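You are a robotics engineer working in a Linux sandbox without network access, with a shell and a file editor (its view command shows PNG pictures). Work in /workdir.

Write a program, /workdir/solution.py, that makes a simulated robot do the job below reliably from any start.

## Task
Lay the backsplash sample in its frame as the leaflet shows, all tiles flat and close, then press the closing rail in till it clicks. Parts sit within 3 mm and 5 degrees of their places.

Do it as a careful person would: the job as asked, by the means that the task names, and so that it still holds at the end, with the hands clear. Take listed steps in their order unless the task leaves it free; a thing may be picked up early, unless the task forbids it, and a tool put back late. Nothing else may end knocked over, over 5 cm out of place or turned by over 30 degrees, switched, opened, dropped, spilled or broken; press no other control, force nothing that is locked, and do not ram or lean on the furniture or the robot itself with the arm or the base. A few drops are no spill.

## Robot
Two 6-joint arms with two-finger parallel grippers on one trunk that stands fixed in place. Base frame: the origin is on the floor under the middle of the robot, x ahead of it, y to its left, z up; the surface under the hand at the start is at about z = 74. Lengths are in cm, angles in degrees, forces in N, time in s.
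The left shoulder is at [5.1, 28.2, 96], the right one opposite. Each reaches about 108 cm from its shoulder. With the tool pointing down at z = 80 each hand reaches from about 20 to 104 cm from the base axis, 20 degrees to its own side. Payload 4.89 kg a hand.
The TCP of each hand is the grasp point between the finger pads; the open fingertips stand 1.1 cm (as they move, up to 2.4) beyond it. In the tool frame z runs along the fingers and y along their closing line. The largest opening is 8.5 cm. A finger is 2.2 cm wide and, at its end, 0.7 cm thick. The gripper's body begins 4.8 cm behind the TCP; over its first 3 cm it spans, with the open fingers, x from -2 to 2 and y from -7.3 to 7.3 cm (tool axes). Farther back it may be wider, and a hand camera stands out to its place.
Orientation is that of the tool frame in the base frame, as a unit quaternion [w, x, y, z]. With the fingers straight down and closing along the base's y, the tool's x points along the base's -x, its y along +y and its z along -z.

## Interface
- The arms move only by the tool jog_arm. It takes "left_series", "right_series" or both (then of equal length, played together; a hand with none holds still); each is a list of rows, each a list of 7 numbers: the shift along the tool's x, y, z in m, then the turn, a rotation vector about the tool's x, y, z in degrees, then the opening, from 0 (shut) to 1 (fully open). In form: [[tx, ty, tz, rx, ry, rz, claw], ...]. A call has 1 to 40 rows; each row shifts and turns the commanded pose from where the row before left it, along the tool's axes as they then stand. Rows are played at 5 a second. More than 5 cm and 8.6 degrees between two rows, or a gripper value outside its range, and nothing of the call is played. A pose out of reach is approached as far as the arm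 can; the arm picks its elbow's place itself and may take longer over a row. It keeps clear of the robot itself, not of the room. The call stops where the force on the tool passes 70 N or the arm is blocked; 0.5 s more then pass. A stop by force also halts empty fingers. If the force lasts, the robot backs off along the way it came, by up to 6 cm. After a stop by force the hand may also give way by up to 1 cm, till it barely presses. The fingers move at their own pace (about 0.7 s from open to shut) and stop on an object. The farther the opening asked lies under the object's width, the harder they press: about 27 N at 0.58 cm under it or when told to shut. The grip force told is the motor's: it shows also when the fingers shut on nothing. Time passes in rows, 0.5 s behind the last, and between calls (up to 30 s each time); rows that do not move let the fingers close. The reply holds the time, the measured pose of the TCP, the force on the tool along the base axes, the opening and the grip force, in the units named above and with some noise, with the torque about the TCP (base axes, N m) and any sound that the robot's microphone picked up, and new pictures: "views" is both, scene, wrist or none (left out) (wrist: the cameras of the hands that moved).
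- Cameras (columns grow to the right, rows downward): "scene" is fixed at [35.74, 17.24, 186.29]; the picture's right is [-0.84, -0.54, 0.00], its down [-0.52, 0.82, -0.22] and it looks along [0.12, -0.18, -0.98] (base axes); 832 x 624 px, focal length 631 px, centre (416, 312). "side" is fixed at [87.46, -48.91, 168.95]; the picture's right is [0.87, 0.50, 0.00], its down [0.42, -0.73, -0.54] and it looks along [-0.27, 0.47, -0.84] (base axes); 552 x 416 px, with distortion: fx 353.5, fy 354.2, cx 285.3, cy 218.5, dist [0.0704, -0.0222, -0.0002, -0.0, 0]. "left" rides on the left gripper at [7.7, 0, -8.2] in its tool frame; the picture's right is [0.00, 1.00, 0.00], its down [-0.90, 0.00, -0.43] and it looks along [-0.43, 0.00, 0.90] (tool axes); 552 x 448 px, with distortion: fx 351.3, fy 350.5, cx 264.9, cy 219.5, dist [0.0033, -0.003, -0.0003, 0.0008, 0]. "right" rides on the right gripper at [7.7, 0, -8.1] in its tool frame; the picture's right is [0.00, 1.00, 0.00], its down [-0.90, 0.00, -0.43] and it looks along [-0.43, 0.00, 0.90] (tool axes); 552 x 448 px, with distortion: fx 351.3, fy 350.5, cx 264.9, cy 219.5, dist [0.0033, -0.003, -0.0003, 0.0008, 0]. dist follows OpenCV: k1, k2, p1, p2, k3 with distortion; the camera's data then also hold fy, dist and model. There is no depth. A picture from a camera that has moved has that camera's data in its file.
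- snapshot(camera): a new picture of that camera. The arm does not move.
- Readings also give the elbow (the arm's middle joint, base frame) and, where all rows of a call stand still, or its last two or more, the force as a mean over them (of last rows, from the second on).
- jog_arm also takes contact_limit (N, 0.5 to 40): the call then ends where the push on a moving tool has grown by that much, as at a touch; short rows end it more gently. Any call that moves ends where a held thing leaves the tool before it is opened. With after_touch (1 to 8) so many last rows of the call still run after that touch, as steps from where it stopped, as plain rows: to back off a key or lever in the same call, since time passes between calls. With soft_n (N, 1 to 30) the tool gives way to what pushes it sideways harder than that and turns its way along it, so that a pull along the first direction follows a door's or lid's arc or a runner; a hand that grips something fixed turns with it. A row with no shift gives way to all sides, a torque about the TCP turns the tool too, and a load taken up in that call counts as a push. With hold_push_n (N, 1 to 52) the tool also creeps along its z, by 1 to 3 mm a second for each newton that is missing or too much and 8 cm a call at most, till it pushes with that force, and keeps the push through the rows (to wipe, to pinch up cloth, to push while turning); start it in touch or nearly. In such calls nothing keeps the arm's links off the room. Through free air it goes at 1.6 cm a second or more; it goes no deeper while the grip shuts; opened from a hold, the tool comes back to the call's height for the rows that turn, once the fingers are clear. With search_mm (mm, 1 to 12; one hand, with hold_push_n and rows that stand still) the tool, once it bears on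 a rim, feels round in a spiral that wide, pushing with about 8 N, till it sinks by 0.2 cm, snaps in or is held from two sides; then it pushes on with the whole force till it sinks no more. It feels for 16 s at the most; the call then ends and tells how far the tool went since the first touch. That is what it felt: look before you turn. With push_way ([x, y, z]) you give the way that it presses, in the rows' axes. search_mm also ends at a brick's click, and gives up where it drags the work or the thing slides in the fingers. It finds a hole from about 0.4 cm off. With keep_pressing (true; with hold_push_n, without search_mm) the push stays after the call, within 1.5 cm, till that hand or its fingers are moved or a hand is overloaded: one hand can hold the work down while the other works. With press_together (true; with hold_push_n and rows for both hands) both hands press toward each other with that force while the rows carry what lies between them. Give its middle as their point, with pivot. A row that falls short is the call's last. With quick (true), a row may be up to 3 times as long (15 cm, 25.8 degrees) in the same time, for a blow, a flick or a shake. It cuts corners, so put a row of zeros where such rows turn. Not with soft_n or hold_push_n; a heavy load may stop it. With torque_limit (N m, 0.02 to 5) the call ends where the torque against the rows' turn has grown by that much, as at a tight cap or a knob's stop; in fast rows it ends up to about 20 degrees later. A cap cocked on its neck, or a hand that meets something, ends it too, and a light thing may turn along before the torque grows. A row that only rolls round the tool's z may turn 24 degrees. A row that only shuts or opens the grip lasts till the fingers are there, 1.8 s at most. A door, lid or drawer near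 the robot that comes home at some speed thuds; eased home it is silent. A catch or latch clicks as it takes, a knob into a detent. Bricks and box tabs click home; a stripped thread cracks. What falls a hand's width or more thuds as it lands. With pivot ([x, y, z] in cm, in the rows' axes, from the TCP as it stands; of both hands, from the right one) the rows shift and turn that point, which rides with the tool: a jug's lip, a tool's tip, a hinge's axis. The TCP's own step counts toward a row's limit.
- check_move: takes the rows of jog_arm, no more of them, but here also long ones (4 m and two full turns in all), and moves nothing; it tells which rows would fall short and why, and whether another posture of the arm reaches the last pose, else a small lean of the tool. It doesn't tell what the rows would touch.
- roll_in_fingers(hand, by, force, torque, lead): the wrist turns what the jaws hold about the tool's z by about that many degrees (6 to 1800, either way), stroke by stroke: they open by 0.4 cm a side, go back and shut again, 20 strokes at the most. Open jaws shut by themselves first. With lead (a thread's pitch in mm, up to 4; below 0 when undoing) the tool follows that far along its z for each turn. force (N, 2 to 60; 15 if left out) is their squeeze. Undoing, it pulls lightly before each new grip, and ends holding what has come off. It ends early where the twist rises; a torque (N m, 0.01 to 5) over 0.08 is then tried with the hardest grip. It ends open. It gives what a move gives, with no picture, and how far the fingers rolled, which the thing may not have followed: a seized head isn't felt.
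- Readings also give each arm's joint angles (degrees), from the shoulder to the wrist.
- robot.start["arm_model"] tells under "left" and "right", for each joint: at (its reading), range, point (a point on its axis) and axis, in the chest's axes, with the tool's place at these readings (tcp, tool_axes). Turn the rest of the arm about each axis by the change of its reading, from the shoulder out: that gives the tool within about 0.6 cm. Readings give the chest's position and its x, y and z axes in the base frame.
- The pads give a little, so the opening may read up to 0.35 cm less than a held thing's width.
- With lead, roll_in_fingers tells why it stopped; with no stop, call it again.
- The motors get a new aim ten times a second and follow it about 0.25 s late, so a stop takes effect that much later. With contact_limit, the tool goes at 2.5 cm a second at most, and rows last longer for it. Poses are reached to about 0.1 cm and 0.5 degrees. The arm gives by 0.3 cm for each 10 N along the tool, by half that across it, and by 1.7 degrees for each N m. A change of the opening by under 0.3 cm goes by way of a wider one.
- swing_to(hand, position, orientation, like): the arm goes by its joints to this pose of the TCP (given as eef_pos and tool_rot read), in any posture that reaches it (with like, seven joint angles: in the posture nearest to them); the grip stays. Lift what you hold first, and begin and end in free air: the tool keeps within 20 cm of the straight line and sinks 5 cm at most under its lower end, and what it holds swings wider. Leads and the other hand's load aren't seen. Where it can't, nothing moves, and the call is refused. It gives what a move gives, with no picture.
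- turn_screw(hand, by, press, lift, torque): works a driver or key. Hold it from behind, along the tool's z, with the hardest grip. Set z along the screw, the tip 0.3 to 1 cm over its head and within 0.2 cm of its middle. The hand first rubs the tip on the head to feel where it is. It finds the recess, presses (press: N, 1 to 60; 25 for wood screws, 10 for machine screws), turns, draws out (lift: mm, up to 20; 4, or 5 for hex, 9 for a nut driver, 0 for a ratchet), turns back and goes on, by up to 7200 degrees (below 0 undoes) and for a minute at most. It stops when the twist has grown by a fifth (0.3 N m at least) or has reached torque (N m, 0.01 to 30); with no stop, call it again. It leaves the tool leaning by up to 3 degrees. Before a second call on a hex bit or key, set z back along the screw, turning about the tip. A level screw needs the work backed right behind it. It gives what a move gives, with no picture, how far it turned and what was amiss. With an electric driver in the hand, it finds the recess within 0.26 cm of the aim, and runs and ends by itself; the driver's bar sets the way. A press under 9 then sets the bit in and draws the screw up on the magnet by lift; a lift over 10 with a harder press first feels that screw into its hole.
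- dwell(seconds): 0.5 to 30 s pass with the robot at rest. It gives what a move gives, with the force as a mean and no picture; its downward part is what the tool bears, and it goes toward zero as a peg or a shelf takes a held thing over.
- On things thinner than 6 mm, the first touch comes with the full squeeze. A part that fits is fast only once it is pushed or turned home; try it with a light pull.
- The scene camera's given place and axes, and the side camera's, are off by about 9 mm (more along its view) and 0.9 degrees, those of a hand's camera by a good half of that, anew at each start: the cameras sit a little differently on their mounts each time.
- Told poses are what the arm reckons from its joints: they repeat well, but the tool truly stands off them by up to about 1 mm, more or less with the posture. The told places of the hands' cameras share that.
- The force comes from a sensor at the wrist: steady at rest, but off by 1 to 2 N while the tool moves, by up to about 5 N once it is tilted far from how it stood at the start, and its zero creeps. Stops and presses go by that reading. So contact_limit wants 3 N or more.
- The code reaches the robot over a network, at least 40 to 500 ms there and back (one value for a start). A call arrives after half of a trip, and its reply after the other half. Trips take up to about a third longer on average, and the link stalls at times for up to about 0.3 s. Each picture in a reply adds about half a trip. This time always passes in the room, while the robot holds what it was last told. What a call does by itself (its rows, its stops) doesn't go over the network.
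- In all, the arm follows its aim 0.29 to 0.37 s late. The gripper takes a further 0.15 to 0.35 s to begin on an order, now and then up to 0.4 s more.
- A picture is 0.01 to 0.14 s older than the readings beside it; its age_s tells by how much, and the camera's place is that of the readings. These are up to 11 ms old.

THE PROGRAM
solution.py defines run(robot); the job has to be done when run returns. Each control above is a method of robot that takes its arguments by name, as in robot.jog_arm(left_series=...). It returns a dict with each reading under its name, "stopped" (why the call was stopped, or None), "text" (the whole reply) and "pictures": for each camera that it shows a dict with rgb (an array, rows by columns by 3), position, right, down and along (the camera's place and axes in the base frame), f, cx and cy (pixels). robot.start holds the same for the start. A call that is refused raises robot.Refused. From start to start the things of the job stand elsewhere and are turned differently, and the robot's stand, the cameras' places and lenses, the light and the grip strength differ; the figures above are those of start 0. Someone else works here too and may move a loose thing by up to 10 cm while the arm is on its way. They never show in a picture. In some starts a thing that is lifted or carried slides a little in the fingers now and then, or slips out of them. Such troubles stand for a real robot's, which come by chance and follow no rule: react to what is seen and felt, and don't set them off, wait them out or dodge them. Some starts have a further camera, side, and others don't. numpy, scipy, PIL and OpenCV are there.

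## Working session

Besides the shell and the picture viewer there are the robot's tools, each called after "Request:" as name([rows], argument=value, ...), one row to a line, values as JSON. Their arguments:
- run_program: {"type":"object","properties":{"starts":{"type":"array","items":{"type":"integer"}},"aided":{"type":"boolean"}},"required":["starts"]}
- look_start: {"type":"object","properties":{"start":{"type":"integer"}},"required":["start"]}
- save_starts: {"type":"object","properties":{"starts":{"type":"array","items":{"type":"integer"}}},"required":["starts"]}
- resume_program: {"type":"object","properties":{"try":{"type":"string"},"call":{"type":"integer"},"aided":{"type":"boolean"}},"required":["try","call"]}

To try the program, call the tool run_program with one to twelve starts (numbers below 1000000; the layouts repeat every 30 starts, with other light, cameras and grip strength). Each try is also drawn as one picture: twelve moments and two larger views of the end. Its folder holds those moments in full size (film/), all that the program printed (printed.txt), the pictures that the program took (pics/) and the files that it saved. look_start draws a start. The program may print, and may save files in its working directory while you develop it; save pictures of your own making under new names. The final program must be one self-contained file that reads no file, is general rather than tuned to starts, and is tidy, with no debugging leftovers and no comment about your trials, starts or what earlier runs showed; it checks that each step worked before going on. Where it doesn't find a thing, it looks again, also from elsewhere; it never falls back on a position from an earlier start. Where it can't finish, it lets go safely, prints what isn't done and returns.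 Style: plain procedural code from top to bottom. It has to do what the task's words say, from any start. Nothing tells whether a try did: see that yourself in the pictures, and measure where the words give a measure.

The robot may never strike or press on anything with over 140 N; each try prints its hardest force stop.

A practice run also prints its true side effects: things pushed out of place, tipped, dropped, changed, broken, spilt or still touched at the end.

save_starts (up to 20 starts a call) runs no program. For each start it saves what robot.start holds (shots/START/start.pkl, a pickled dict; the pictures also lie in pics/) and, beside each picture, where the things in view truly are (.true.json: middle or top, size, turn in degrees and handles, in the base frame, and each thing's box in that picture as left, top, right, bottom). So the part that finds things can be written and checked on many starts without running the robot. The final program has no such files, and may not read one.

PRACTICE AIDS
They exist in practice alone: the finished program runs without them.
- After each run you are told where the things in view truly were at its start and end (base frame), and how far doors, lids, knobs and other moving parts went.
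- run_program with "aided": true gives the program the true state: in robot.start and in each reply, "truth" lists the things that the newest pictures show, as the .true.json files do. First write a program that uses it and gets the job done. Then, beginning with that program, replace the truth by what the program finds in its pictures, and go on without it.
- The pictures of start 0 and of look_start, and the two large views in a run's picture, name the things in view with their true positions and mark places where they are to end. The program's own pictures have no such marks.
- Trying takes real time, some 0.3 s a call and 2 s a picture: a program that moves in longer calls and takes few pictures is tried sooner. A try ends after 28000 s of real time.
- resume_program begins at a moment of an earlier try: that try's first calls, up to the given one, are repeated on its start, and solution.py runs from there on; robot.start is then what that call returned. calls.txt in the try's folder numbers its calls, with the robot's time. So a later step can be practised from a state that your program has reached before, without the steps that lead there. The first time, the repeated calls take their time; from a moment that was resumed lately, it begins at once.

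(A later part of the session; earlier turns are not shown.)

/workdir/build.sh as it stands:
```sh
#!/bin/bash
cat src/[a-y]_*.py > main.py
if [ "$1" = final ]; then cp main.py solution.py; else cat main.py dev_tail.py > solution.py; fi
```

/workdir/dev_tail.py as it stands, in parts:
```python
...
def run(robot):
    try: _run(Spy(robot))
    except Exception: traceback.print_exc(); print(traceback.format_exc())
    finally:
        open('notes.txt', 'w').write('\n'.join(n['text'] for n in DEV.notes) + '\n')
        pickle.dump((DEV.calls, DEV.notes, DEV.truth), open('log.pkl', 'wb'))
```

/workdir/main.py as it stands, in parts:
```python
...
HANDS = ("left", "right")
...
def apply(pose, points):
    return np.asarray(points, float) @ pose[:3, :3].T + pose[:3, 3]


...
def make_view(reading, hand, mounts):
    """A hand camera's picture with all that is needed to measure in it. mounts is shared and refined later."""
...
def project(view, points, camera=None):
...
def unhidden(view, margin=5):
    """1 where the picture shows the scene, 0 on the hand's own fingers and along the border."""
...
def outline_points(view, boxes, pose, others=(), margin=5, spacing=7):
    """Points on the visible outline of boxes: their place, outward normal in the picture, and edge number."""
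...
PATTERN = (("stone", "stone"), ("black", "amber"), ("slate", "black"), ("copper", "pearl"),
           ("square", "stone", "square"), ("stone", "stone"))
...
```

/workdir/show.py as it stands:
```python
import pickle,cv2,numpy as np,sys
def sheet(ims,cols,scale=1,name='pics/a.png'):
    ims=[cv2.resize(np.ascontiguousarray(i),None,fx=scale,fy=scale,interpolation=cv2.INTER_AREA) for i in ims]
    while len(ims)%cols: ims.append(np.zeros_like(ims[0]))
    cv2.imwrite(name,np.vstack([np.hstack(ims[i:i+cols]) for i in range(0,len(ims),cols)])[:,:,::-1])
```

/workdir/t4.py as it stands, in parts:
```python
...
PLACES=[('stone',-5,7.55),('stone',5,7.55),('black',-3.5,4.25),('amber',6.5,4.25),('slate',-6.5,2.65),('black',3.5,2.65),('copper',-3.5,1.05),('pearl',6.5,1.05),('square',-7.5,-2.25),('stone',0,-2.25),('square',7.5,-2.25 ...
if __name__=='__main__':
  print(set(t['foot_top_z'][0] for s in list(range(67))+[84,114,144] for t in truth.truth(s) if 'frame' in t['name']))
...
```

View /workdir/pics/a.png

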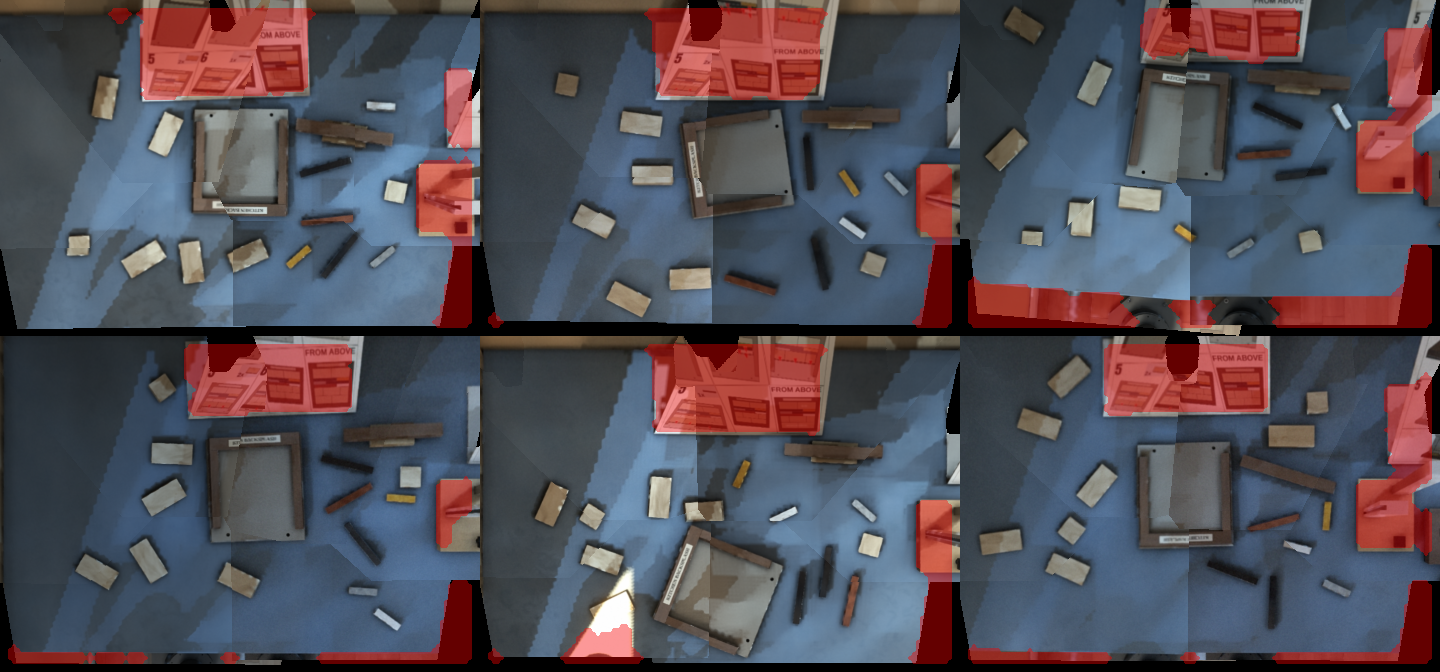

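Request:
run_program(starts=[6,20], aided=true)

```text
start 6: the program ran to its end; ended at 8 s after 5 calls; force stops 0; side effects: none; picture: runs/010_start6/film.png
truly, at the start (base frame, cm): sample frame middle [62.6, 4.1, 75.3], turned -87.0 degrees; stone tile middle [59.4, 24.9, 74.6], turned -161.0 degrees; stone tile middle [46.5, 38.8, 74.6], turned -31.0 degrees; black strip middle [44.5, -24.3, 74.6], turned 56.0 degrees; amber strip middle [35.3, -25.6, 74.6], turned -97.0 degrees; slate strip middle [53.8, -34.0, 74.6], turned 4.0 degrees; black strip middle [67.2, -18.8, 74.6], turned 56.0 degrees; copper strip middle [58.3, -19.3, 74.6], turned -78.0 degrees; pearl strip middle [88.7, -24.0, 74.6], turned -180.0 degrees; square stone tile middle [90.4, 35.6, 74.6], turned 93.0 degrees; stone tile middle [67.8, 39.1, 74.6], turned -72.0 degrees; square stone tile middle [42.4, -12.2, 74.6], turned -59.0 degrees; stone tile middle [39.0, 15.8, 74.6], turned -104.0 degrees; stone tile middle [73.1, 26.7, 74.6], turned 155.0 degrees; closing rail middle [75.8, -27.0, 75.9], turned -92.0 degrees; drilled stile middle [58.6, -42.5, 85.4], turned -90.0 degrees
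truly, at the end (base frame, cm): sample frame middle [62.6, 4.1, 75.3], turned -87.0 degrees; stone tile middle [59.4, 24.9, 74.6], turned -161.0 degrees; stone tile middle [46.5, 38.8, 74.6], turned -31.0 degrees; black strip middle [44.5, -24.3, 74.6], turned 56.0 degrees; amber strip middle [35.3, -25.6, 74.6], turned -97.0 degrees; slate strip middle [53.8, -34.0, 74.6], turned 4.0 degrees; black strip middle [67.2, -18.8, 74.6], turned 56.0 degrees; copper strip middle [58.3, -19.3, 74.6], turned -78.0 degrees; pearl strip middle [88.7, -24.0, 74.6], turned -180.0 degrees; square stone tile middle [90.4, 35.6, 74.6], turned 93.0 degrees; stone tile middle [67.8, 39.1, 74.6], turned -72.0 degrees; square stone tile middle [42.4, -12.2, 74.6], turned -59.0 degrees; stone tile middle [39.0, 15.8, 74.6], turned -104.0 degrees; stone tile middle [73.1, 26.7, 74.6], turned 155.0 degrees; closing rail middle [75.8, -27.0, 75.9], turned -92.0 degrees; drilled stile middle [58.6, -42.5, 85.4], turned -90.0 degrees
Traceback (most recent call last):
  File "solution.py", line 914, in run
    try: _run(Spy(robot))
         ~~~~^^^^^^^^^^^^
  File "solution.py", line 873, in run
    views = survey(job)
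  File "solution.py", line 564, in survey
    views.append(look(job, hand))
                 ~~~~^^^^^^^^^^^
  File "solution.py", line 908, in look
    DEV.job = job; v = _look(job, hand); v['call'] = len(DEV.calls) - 1; return v
                       ~~~~~^^^^^^^^^^^
  File "solution.py", line 509, in look
    job.reading = job.robot.snapshot(camera=hand)
                  ~~~~~~~~~~~~~~~~~~^^^^^^^^^^^^^
  File "solution.py", line 905, in <lambda>
    def __getattr__(s, name): return lambda **kw: s.keep(name, kw, getattr(s.r, name)(**kw))
                                                  ~~~~~~^^^^^^^^^^^^^^^^^^^^^^^^^^^^^^^^^^^^
  File "solution.py", line 900, in keep
    DEV.t = r['t']
            ~^^^^^
KeyError: 't'
Traceback (most recent call last):
  File "solution.py", line 914, in run
    try: _run(Spy(robot))
         ~~~~^^^^^^^^^^^^
  File "solution.py", line 873, in run
    views = survey(job)
  File "solution.py", line 564, in survey
    views.append(look(job, hand))
                 ~~~~^^^^^^^^^^^
  File "solution.py", line 908, in look
    DEV.job = job; v = _look(job, hand); v['call'] = len(DEV.calls) - 1; return v
                       ~~~~~^^^^^^^^^^^
  File "solution.py", line 509, in look
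    job.reading = job.robot.snapshot(camera=hand)
                  ~~~~~~~~~~~~~~~~~~^^^^^^^^^^^^^
  File "solution.py", line 905, in <lambda>
    def __getattr__(s, name): return lambda **kw: s.keep(name, kw, getattr(s.r, name)(**kw))
                                                  ~~~~~~^^^^^^^^^^^^^^^^^^^^^^^^^^^^^^^^^^^^
  File "solution.py", line 900, in keep
    DEV.t = r['t']
            ~^^^^^
KeyError: 't'

start 20: the program ran to its end; ended at 6 s after 5 calls; force stops 0; side effects: none; picture: runs/010_start20/film.png
truly, at the start (base frame, cm): sample frame middle [62.4, 1.3, 75.3], turned -93.0 degrees; stone tile middle [70.9, 41.3, 74.6], turned 48.0 degrees; stone tile middle [47.2, 37.6, 74.6], turned -124.0 degrees; black strip middle [35.1, -7.0, 74.6], turned 16.0 degrees; amber strip middle [40.6, -24.4, 74.6], turned 3.0 degrees; slate strip middle [51.9, -18.2, 74.6], turned -87.0 degrees; black strip middle [60.7, -23.9, 74.6], turned -77.0 degrees; copper strip middle [41.0, -18.1, 74.6], turned -178.0 degrees; pearl strip middle [40.5, -31.4, 74.6], turned 47.0 degrees; square stone tile middle [65.2, 20.2, 74.6], turned -114.0 degrees; stone tile middle [34.6, 3.6, 74.6], turned 8.0 degrees; square stone tile middle [61.2, -37.3, 74.6], turned -96.0 degrees; stone tile middle [54.4, 22.0, 74.6], turned -122.0 degrees; stone tile middle [38.7, 15.8, 74.6], turned 169.0 degrees; closing rail middle [73.8, -32.5, 75.9], turned -89.0 degrees; drilled stile middle [53.6, -47.5, 85.4], turned -90.0 degrees
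truly, at the end (base frame, cm): sample frame middle [62.4, 1.3, 75.3], turned -93.0 degrees; stone tile middle [70.9, 41.3, 74.6], turned 48.0 degrees; stone tile middle [47.2, 37.6, 74.6], turned -124.0 degrees; black strip middle [35.1, -7.0, 74.6], turned 16.0 degrees; amber strip middle [40.6, -24.4, 74.6], turned 3.0 degrees; slate strip middle [51.9, -18.2, 74.6], turned -87.0 degrees; black strip middle [60.7, -23.9, 74.6], turned -77.0 degrees; copper strip middle [41.0, -18.1, 74.6], turned -178.0 degrees; pearl strip middle [40.5, -31.4, 74.6], turned 47.0 degrees; square stone tile middle [65.2, 20.2, 74.6], turned -114.0 degrees; stone tile middle [34.6, 3.6, 74.6], turned 8.0 degrees; square stone tile middle [61.2, -37.3, 74.6], turned -96.0 degrees; stone tile middle [54.4, 22.0, 74.6], turned -122.0 degrees; stone tile middle [38.7, 15.8, 74.6], turned 169.0 degrees; closing rail middle [73.8, -32.5, 75.9], turned -89.0 degrees; drilled stile middle [53.6, -47.5, 85.4], turned -90.0 degrees
Traceback (most recent call last):
  File "solution.py", line 914, in run
    try: _run(Spy(robot))
         ~~~~^^^^^^^^^^^^
  File "solution.py", line 873, in run
    views = survey(job)
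  File "solution.py", line 564, in survey
    views.append(look(job, hand))
                 ~~~~^^^^^^^^^^^
  File "solution.py", line 908, in look
    DEV.job = job; v = _look(job, hand); v['call'] = len(DEV.calls) - 1; return v
                       ~~~~~^^^^^^^^^^^
  File "solution.py", line 509, in look
    job.reading = job.robot.snapshot(camera=hand)
                  ~~~~~~~~~~~~~~~~~~^^^^^^^^^^^^^
  File "solution.py", line 905, in <lambda>
    def __getattr__(s, name): return lambda **kw: s.keep(name, kw, getattr(s.r, name)(**kw))
                                                  ~~~~~~^^^^^^^^^^^^^^^^^^^^^^^^^^^^^^^^^^^^
  File "solution.py", line 900, in keep
    DEV.t = r['t']
            ~^^^^^
KeyError: 't'
Traceback (most recent call last):
  File "solution.py", line 914, in run
    try: _run(Spy(robot))
         ~~~~^^^^^^^^^^^^
  File "solution.py", line 873, in run
    views = survey(job)
  File "solution.py", line 564, in survey
    views.append(look(job, hand))
                 ~~~~^^^^^^^^^^^
  File "solution.py", line 908, in look
    DEV.job = job; v = _look(job, hand); v['call'] = len(DEV.calls) - 1; return v
                       ~~~~~^^^^^^^^^^^
  File "solution.py", line 509, in look
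    job.reading = job.robot.snapshot(camera=hand)
                  ~~~~~~~~~~~~~~~~~~^^^^^^^^^^^^^
  File "solution.py", line 905, in <lambda>
    def __getattr__(s, name): return lambda **kw: s.keep(name, kw, getattr(s.r, name)(**kw))
                                                  ~~~~~~^^^^^^^^^^^^^^^^^^^^^^^^^^^^^^^^^^^^
  File "solution.py", line 900, in keep
    DEV.t = r['t']
            ~^^^^^
KeyError: 't'
```

```bash
cd /workdir && python - <<'EOF'
import re
p='src/c_arms.py'; s=open(p).read()
s=s.replace('''    job.reading = job.robot.snapshot(camera=hand)
''','''    job.reading = job.robot.jog_arm(**{hand + "_series": [[0] * 6 + [job.claw[hand]]]}, views="wrist")
''')
open(p,'w').write(s)
p='dev_tail.py'; s=open(p).read()
s=s.replace("traceback.print_exc(); print(traceback.format_exc())","print(traceback.format_exc()[-600:])")
open(p,'w').write(s)
EOF
./build.sh
```

```text
(no output)
```

Request:
run_program(starts=[6,20], aided=true)

```text
start 6: the program ran to its end; ended at 86 s after 38 calls; force stops 0; side effects: bs tile13 is still touched; picture: runs/011_start6/film.png
truly, at the start (base frame, cm): sample frame middle [62.6, 4.1, 75.3], turned -87.0 degrees; stone tile middle [59.4, 24.9, 74.6], turned -161.0 degrees; stone tile middle [46.5, 38.8, 74.6], turned -31.0 degrees; black strip middle [44.5, -24.3, 74.6], turned 56.0 degrees; amber strip middle [35.3, -25.6, 74.6], turned -97.0 degrees; slate strip middle [53.8, -34.0, 74.6], turned 4.0 degrees; black strip middle [67.2, -18.8, 74.6], turned 56.0 degrees; copper strip middle [58.3, -19.3, 74.6], turned -78.0 degrees; pearl strip middle [88.7, -24.0, 74.6], turned -180.0 degrees; square stone tile middle [90.4, 35.6, 74.6], turned 93.0 degrees; stone tile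 middle [67.8, 39.1, 74.6], turned -72.0 degrees; square stone tile middle [42.4, -12.2, 74.6], turned -59.0 degrees; stone tile middle [39.0, 15.8, 74.6], turned -104.0 degrees; stone tile middle [73.1, 26.7, 74.6], turned 155.0 degrees; closing rail middle [75.8, -27.0, 75.9], turned -92.0 degrees; drilled stile middle [58.6, -42.5, 85.4], turned -90.0 degrees
truly, at the end (base frame, cm): sample frame middle [62.6, 4.1, 75.3], turned -87.0 degrees; stone tile middle [59.4, 24.9, 74.6], turned -161.0 degrees; stone tile middle [46.5, 38.8, 74.6], turned -31.0 degrees; black strip middle [44.5, -24.3, 74.6], turned 56.0 degrees; amber strip middle [35.3, -25.6, 74.6], turned -97.0 degrees; slate strip middle [53.8, -34.0, 74.6], turned 4.0 degrees; black strip middle [67.2, -18.8, 74.6], turned 56.0 degrees; copper strip middle [58.3, -19.3, 74.6], turned -78.0 degrees; pearl strip middle [88.7, -24.0, 74.6], turned -180.0 degrees; square stone tile middle [90.4, 35.6, 74.6], turned 93.0 degrees; stone tile middle [67.8, 39.1, 74.6], turned -72.0 degrees; square stone tile middle [42.4, -12.2, 74.6], turned -59.0 degrees; stone tile middle [39.0, 15.8, 74.6], turned -104.0 degrees; stone tile middle [73.1, 26.7, 74.6], turned 155.0 degrees; closing rail middle [75.8, -27.0, 75.9], turned -92.0 degrees; leaflet middle [91.6, 5.1, 87.3], turned -90.0 degrees
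Traceback (most recent call last):
  File "solution.py", line 914, in run
    try: _run(Spy(robot))
         ~~~~^^^^^^^^^^^^
  File "solution.py", line 880, in run
    if not lay_tile(job, place):
           ~~~~~~~~^^^^^^^^^^^^
  File "solution.py", line 850, in lay_tile
    hand = pick_up(job, min(parts, key=lambda part: np.linalg.norm(part.pose[:2, 3] - target[:2, 3])), target)
  File "solution.py", line 702, in pick_up
    job.loose.remove(part)
    ~~~~~~~~~~~~~~~~^^^^^^
ValueError: The truth value of an array with more than one element is ambiguous. Use a.any() or a.all()

start 20: the program ran to its end; ended at 81 s after 38 calls; force stops 0; side effects: bs tile12 is still touched; picture: runs/011_start20/film.png
truly, at the start (base frame, cm): sample frame middle [62.4, 1.3, 75.3], turned -93.0 degrees; stone tile middle [70.9, 41.3, 74.6], turned 48.0 degrees; stone tile middle [47.2, 37.6, 74.6], turned -124.0 degrees; black strip middle [35.1, -7.0, 74.6], turned 16.0 degrees; amber strip middle [40.6, -24.4, 74.6], turned 3.0 degrees; slate strip middle [51.9, -18.2, 74.6], turned -87.0 degrees; black strip middle [60.7, -23.9, 74.6], turned -77.0 degrees; copper strip middle [41.0, -18.1, 74.6], turned -178.0 degrees; pearl strip middle [40.5, -31.4, 74.6], turned 47.0 degrees; square stone tile middle [65.2, 20.2, 74.6], turned -114.0 degrees; stone tile middle [34.6, 3.6, 74.6], turned 8.0 degrees; square stone tile middle [61.2, -37.3, 74.6], turned -96.0 degrees; stone tile middle [54.4, 22.0, 74.6], turned -122.0 degrees; stone tile middle [38.7, 15.8, 74.6], turned 169.0 degrees; closing rail middle [73.8, -32.5, 75.9], turned -89.0 degrees; drilled stile middle [53.6, -47.5, 85.4], turned -90.0 degrees
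truly, at the end (base frame, cm): sample frame middle [62.4, 1.3, 75.3], turned -93.0 degrees; stone tile middle [70.9, 41.3, 74.6], turned 48.0 degrees; stone tile middle [47.2, 37.6, 74.6], turned -124.0 degrees; black strip middle [35.1, -7.0, 74.6], turned 16.0 degrees; amber strip middle [40.6, -24.4, 74.6], turned 3.0 degrees; slate strip middle [51.9, -18.2, 74.6], turned -87.0 degrees; black strip middle [60.7, -23.9, 74.6], turned -77.0 degrees; copper strip middle [41.0, -18.1, 74.6], turned -178.0 degrees; pearl strip middle [40.5, -31.4, 74.6], turned 47.0 degrees; square stone tile middle [65.2, 20.2, 74.6], turned -114.0 degrees; stone tile middle [34.6, 3.6, 74.6], turned 8.0 degrees; square stone tile middle [61.2, -37.3, 74.6], turned -96.0 degrees; stone tile middle [54.4, 22.0, 74.6], turned -122.0 degrees; stone tile middle [38.7, 15.8, 74.6], turned 169.0 degrees; closing rail middle [73.8, -32.5, 75.9], turned -89.0 degrees; drilled stile middle [53.6, -47.5, 85.4], turned -90.0 degrees
Traceback (most recent call last):
  File "solution.py", line 914, in run
    try: _run(Spy(robot))
         ~~~~^^^^^^^^^^^^
  File "solution.py", line 880, in run
    if not lay_tile(job, place):
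           ~~~~~~~~^^^^^^^^^^^^
  File "solution.py", line 850, in lay_tile
    hand = pick_up(job, min(parts, key=lambda part: np.linalg.norm(part.pose[:2, 3] - target[:2, 3])), target)
  File "solution.py", line 702, in pick_up
    job.loose.remove(part)
    ~~~~~~~~~~~~~~~~^^^^^^
ValueError: The truth value of an array with more than one element is ambiguous. Use a.any() or a.all()
```

```bash
cd /workdir && sed -i 's/^            job.loose.remove(part)$/            job.loose = [other for other in job.loose if other is not part]/' src/e_tiles.py && ./build.sh && cat > ov.py <<'EOF'
"""ov.py RUN PATTERN [cols] [scale] : overlays of notes whose text matches"""
import sys,re,pickle,glob
from main import *
from show import sheet
np.set_printoptions(precision=2,suppress=True,linewidth=200)
def load(d):
    d=d if d.startswith('runs/') else 'runs/'+d
    calls,notes,T=pickle.load(open(d+'/log.pkl','rb'))
    def view(i,mounts):
        r=dict(calls[i]); h=[c for c in r['pictures'] if c in HANDS][0]
        rgb=cv2.imread(f'{d}/pics/{i:03d}_{h}.png')[:,:,::-1]
        r['pictures']={h:dict(r['pictures'][h],rgb=rgb)}
        v=make_view(r,h,dict(mounts)); v['rgb']=rgb; v['call']=i
        return v
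    return calls,notes,T,view
def draw(v,fits,others=(),up=1,gain=True,text=''):
    im=v['rgb'].astype('f')
    if gain: im=255*(im/255)**0.75
    im=cv2.resize(im.astype(np.uint8),None,fx=up,fy=up,interpolation=cv2.INTER_CUBIC)
    m=cv2.resize(unhidden(v),im.shape[1::-1]); cs,_=cv2.findContours((m<.5).astype(np.uint8),cv2.RETR_LIST,cv2.CHAIN_APPROX_SIMPLE); cv2.drawContours(im,cs,-1,(255,255,0),1)
    for (b,p),c in zip(fits,[(0,255,0),(255,0,255),(0,255,255),(255,0,0)]*5):
        pts,_,_=outline_points(v,b,p,others)
        if len(pts):
            for x,y in (project(v,apply(p,pts))+.5)*up-.5: cv2.circle(im,(int(x*16),int(y*16)),16,c,-1,cv2.LINE_AA,4)
    cv2.putText(im,text,(4,16),0,.5,(255,255,255),1)
    return im
if __name__=='__main__':
    ims=[]
    for d in sys.argv[1].split(','):
        calls,notes,T,view=load(d); by={}
        for n in notes:
            if n['call'] is not None and re.search(sys.argv[2],n['text']): by.setdefault(n['call'],[]).append(n)
        for c,ns in by.items():
            ims.append(draw(view(c,ns[0]['mounts']),sum([n.get('fits',[]) for n in ns],[]),sum([list(n.get('others',[])) for n in ns],[]),text=d[-7:]+' '+ns[0]['text'][:40]))
    sheet(ims[:12],int(sys.argv[3]) if len(sys.argv)>3 else 3,float(sys.argv[4]) if len(sys.argv)>4 else 1)
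EOF
cat runs/011_start*/notes.txt; python ov.py 011_start6,011_start20 . 2; python - <<'EOF'
from ov import *
calls,notes,T,view=load('011_start6')
for i,c in enumerate(calls[1:],1):
    h=[k for k in c['kw'] if 'series' in k][0]; print(i,c['t'],h,len(c['kw'][h]),c[h[:-6]+'eef_pos'],c['stopped'],c[h[:-6]+'width'],end=' | ')
print(calls[-1]['text'])
EOF
```

```text
#34 t68 survey
#36 t75 refit stone [ 0.01  0.05 -0.23] sup 0.85 1:25/25 3:25/25 5:14/14 6:0/11
#34 t74 survey
#36 t79 refit stone [-0.04  0.   -0.01] sup 1.00 1:24/24 3:24/24 5:13/13 6:11/11
1 1.4 left_series 3 [65.47, 35.05, 109.97] None 8.5 | 2 3.0 right_series 3 [55.77, -25.08, 110.02] None 8.5 | 3 5.3 right_series 7 [42.04, -45.96, 109.98] None 8.5 | 4 7.7 left_series 7 [45.98, 20.0, 112.0] None 8.5 | 5 8.8 left_series 1 [45.99, 19.98, 112.02] None 8.5 | 6 11.4 left_series 8 [65.94, 40.01, 112.05] None 8.5 | 7 12.5 left_series 1 [65.93, 40.02, 112.02] None 8.5 | 8 15.7 left_series 6 [74.01, 20.14, 112.03] None 8.5 | 9 17.7 left_series 1 [73.98, 20.04, 112.05] None 8.5 | 10 20.9 left_series 11 [41.89, 45.9, 110.0] None 8.5 | 11 23.4 right_series 7 [46.01, -19.96, 111.99] None 8.5 | 12 24.7 right_series 1 [46.02, -19.96, 111.98] None 8.5 | 13 27.3 right_series 8 [66.04, -39.96, 112.04] None 8.5 | 14 28.4 right_series 1 [66.04, -39.97, 112.03] None 8.5 | 15 30.7 right_series 6 [73.98, -19.9, 111.99] None 8.5 | 16 31.8 right_series 1 [73.98, -19.96, 112.0] None 8.5 | 17 36.0 right_series 8 [58.41, 4.01, 100.02] None 8.5 | 18 37.1 right_series 1 [58.43, 3.98, 100.04] None 8.5 | 19 40.6 right_series 12 [62.45, 4.99, 90.99] None 8.5 | 20 41.7 right_series 1 [62.44, 4.99, 90.99] None 8.5 | 21 45.2 right_series 12 [56.47, 3.97, 91.01] None 8.5 | 22 46.3 right_series 1 [56.46, 3.97, 90.99] None 8.5 | 23 49.8 right_series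 12 [62.43, 3.03, 91.02] None 8.5 | 24 50.9 right_series 1 [62.42, 3.02, 91.04] None 8.5 | 25 55.7 right_series 15 [41.95, -46.01, 110.04] None 8.5 | 26 59.2 left_series 12 [58.57, 3.95, 100.03] None 8.5 | 27 60.4 left_series 1 [58.55, 3.94, 100.03] None 8.5 | 28 63.9 left_series 12 [62.61, 3.03, 91.06] None 8.5 | 29 65.0 left_series 1 [62.59, 3.03, 91.08] None 8.5 | 30 68.5 left_series 12 [56.63, 3.99, 91.04] None 8.5 | 31 69.5 left_series 1 [56.64, 3.99, 91.03] None 8.5 | 32 73.0 left_series 12 [62.64, 4.96, 91.05] None 8.5 | 33 74.2 left_series 1 [62.64, 4.96, 91.06] None 8.5 | 34 78.0 left_series 9 [73.04, 26.72, 83.44] None 7.06 | 35 79.2 left_series 1 [73.02, 26.7, 83.44] None 7.06 | 36 80.9 left_series 3 [73.08, 26.7, 78.64] None 7.06 | 37 83.4 left_series 8 [73.1, 26.7, 76.42] None 7.06 | 38 85.8 left_series 4 [73.09, 26.71, 76.42] None 4.95 | t: 85.8
left_eef_pos: [73.09, 26.71, 76.42]
left_tool_rot: [-0.002, 0.217, 0.976, -0.002]
left_wrist_force: [-0.8, 0.1, 0.4]
left_mean force: [-0.41, 0.25, 0.33]
left_wrist_torque: [-0.04, -0.05, 0.0]
left_width: 4.95
left_grip_force: 33.2
left_joint angles: [1.5, 42.6, 0.0, 90.2, 132.6, 89.8, -23.5]
left_elbow: [34.71, 40.5, 127.3]
right_eef_pos: [42.02, -46.03, 110.06]
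right_tool_rot: [0.0, -0.001, 1.0, 0.0]
right_wrist_force: [0.7, -1.5, 0.9]
right_mean force: [0.48, -1.27, 0.8]
right_wrist_torque: [0.2, 0.09, -0.02]
right_width: 8.5
right_grip_force: 0.0
right_joint angles: [-28.1, -21.4, 0.0, 113.3, 91.9, 90.0, -28.2]
right_elbow: [-7.29, -34.1, 135.59]
left joints allow a turn about the tool's z of: [150.0, -190.0]
chest position: [0.0, -0.01, 95.98]
chest axes: [[1.0, 0.0, 0.0], [0.0, 1.0, 0.0], [0.0, 0.0, 1.0]][ WARN:0@0.252] global loadsave.cpp:275 findDecoder imread_('runs/011_start6/pics/035_left.png'): can't open/read file: check file path/integrity
Traceback (most recent call last):
  File "/workdir/ov.py", line 34, in <module>
    ims.append(draw(view(c,ns[0]['mounts']),sum([n.get('fits',[]) for n in ns],[]),sum([list(n.get('others',[])) for n in ns],[]),text=d[-7:]+' '+ns[0]['text'][:40]))
                    ~~~~^^^^^^^^^^^^^^^^^^^
  File "/workdir/ov.py", line 11, in view
    rgb=cv2.imread(f'{d}/pics/{i:03d}_{h}.png')[:,:,::-1]
        ~~~~~~~~~~~~~~~~~~~~~~~~~~~~~~~~~~~~~~~^^^^^^^^^^
TypeError: 'NoneType' object is not subscriptable
```

View /workdir/pics/a.png

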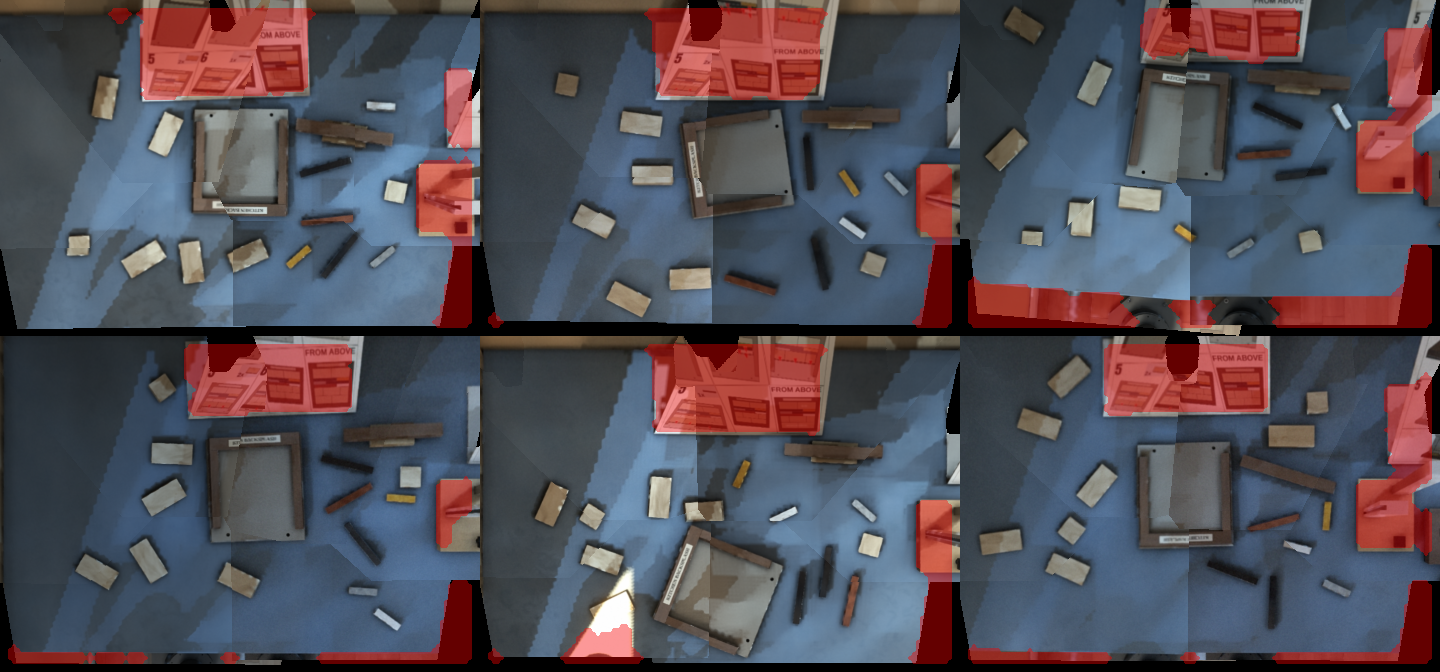

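```bash
cd /workdir && ls runs/011_start6/pics | grep png | tr '\n' ' '; ls runs/011_start20/pics | grep png | tr '\n' ' '; cat runs/011_start6/pics/$(ls runs/011_start6/pics | grep left.json | tail -1); df -h . | tail -1
```

```text
000_left.png 000_right.png 000_scene.png 000_side.png 006_left.png 009_left.png 011_left.png 016_right.png 018_right.png 021_right.png 024_right.png 026_right.png 029_right.png 032_right.png 036_left.png 039_left.png 041_left.png 044_left.png 047_left.png 000_left.png 000_right.png 000_scene.png 000_side.png 006_left.png 008_left.png 011_left.png 015_right.png 017_right.png 020_right.png 022_right.png 025_right.png 028_right.png 030_right.png 035_left.png 038_left.png 040_left.png 043_left.png 046_left.png {"position": [66.05, 30.16, 91.53], "right": [0.4241, 0.9056, -0.0027], "down": [0.8179, -0.3817, 0.4305], "along": [0.3889, -0.1848, -0.9025], "f": 351.3, "cx": 264.9, "cy": 219.5, "fy": 350.5, "dist": [0.0033, -0.003, -0.0003, 0.0008, 0], "model": "radial", "age_s": 0.093}/dev/vda        252G  2.1G   80G   3% /
```

```bash
cd /workdir && python - <<'EOF'
s=open('ov.py').read()
s=s.replace("    def view(i,mounts):","    files=[f for f in sorted(glob.glob(d+'/pics/*.png')) if '/000_' not in f]; idx=[i for i,c in enumerate(calls) if i and c['pictures']]; files=dict(zip(idx[::-1],files[::-1]))\n    def view(i,mounts):")
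s=s.replace("cv2.imread(f'{d}/pics/{i:03d}_{h}.png')","cv2.imread(files[i])")
open('ov.py','w').write(s)
EOF
python ov.py 011_start6,011_start20 . 2
```

```text
(no output)
```

View /workdir/pics/a.png

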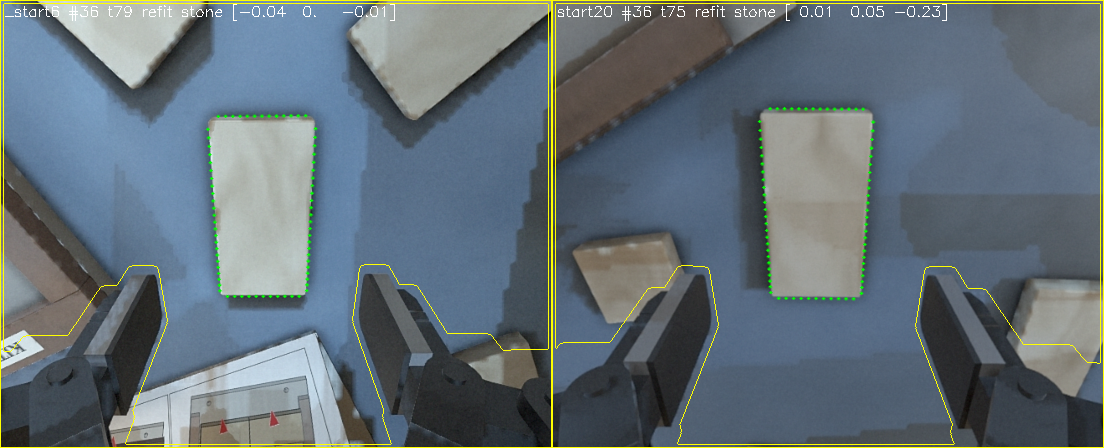

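Request:
run_program(starts=[6,20], aided=true)

```text
start 6: the program ran to its end; ended at 202 s after 98 calls; force stops 0; side effects: none; picture: runs/012_start6/film.png
truly, at the start (base frame, cm): sample frame middle [62.6, 4.1, 75.3], turned -87.0 degrees; stone tile middle [59.4, 24.9, 74.6], turned -161.0 degrees; stone tile middle [46.5, 38.8, 74.6], turned -31.0 degrees; black strip middle [44.5, -24.3, 74.6], turned 56.0 degrees; amber strip middle [35.3, -25.6, 74.6], turned -97.0 degrees; slate strip middle [53.8, -34.0, 74.6], turned 4.0 degrees; black strip middle [67.2, -18.8, 74.6], turned 56.0 degrees; copper strip middle [58.3, -19.3, 74.6], turned -78.0 degrees; pearl strip middle [88.7, -24.0, 74.6], turned -180.0 degrees; square stone tile middle [90.4, 35.6, 74.6], turned 93.0 degrees; stone tile middle [67.8, 39.1, 74.6], turned -72.0 degrees; square stone tile middle [42.4, -12.2, 74.6], turned -59.0 degrees; stone tile middle [39.0, 15.8, 74.6], turned -104.0 degrees; stone tile middle [73.1, 26.7, 74.6], turned 155.0 degrees; closing rail middle [75.8, -27.0, 75.9], turned -92.0 degrees; drilled stile middle [58.6, -42.5, 85.4], turned -90.0 degrees
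truly, at the end (base frame, cm): sample frame middle [62.6, 4.1, 75.3], turned -87.0 degrees; stone tile middle [70.0, -0.6, 76.0], turned -88.0 degrees; stone tile middle [46.5, 38.8, 74.6], turned -31.0 degrees; black strip middle [44.5, -24.3, 74.6], turned 56.0 degrees; amber strip middle [35.3, -25.6, 74.6], turned -97.0 degrees; slate strip middle [53.8, -34.0, 74.6], turned 4.0 degrees; black strip middle [65.2, -17.5, 74.8], turned 56.0 degrees; copper strip middle [58.3, -19.3, 74.6], turned -78.0 degrees; pearl strip middle [88.7, -24.0, 74.6], turned -180.0 degrees; square stone tile middle [90.4, 35.6, 74.6], turned 93.0 degrees; stone tile middle [67.8, 39.1, 74.6], turned -72.0 degrees; square stone tile middle [42.4, -12.2, 74.6], turned -59.0 degrees; stone tile middle [39.0, 15.8, 74.6], turned -104.0 degrees; stone tile middle [69.0, 9.4, 76.0], turned 92.0 degrees; closing rail middle [75.8, -27.0, 75.9], turned -92.0 degrees; drilled stile middle [58.6, -42.5, 85.4], turned -90.0 degrees
Not done: black

start 20: the program ran to its end; ended at 141 s after 77 calls; force stops 0; side effects: none; picture: runs/012_start20/film.png
truly, at the start (base frame, cm): sample frame middle [62.4, 1.3, 75.3], turned -93.0 degrees; stone tile middle [70.9, 41.3, 74.6], turned 48.0 degrees; stone tile middle [47.2, 37.6, 74.6], turned -124.0 degrees; black strip middle [35.1, -7.0, 74.6], turned 16.0 degrees; amber strip middle [40.6, -24.4, 74.6], turned 3.0 degrees; slate strip middle [51.9, -18.2, 74.6], turned -87.0 degrees; black strip middle [60.7, -23.9, 74.6], turned -77.0 degrees; copper strip middle [41.0, -18.1, 74.6], turned -178.0 degrees; pearl strip middle [40.5, -31.4, 74.6], turned 47.0 degrees; square stone tile middle [65.2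, 20.2, 74.6], turned -114.0 degrees; stone tile middle [34.6, 3.6, 74.6], turned 8.0 degrees; square stone tile middle [61.2, -37.3, 74.6], turned -96.0 degrees; stone tile middle [54.4, 22.0, 74.6], turned -122.0 degrees; stone tile middle [38.7, 15.8, 74.6], turned 169.0 degrees; closing rail middle [73.8, -32.5, 75.9], turned -89.0 degrees; drilled stile middle [53.6, -47.5, 85.4], turned -90.0 degrees
truly, at the end (base frame, cm): sample frame middle [62.4, 1.3, 75.3], turned -93.0 degrees; stone tile middle [70.9, 41.3, 74.6], turned 48.0 degrees; stone tile middle [47.2, 37.6, 74.6], turned -124.0 degrees; black strip middle [35.1, -7.0, 74.6], turned 16.0 degrees; amber strip middle [40.6, -24.4, 74.6], turned 3.0 degrees; slate strip middle [51.9, -18.2, 74.6], turned -87.0 degrees; black strip middle [60.7, -23.9, 74.6], turned -77.0 degrees; copper strip middle [41.0, -18.1, 74.6], turned -178.0 degrees; pearl strip middle [40.5, -31.4, 74.6], turned 47.0 degrees; square stone tile middle [65.2, 20.2, 74.6], turned -114.0 degrees; stone tile middle [34.6, 3.6, 74.6], turned 8.0 degrees; square stone tile middle [61.2, -37.3, 74.6], turned -96.0 degrees; stone tile middle [67.7, 5.9, 76.0], turned 90.0 degrees; stone tile middle [38.7, 15.8, 74.6], turned 169.0 degrees; closing rail middle [73.8, -32.5, 75.9], turned -89.0 degrees; drilled stile middle [53.6, -47.5, 85.4], turned -90.0 degrees
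Not done: stone
```

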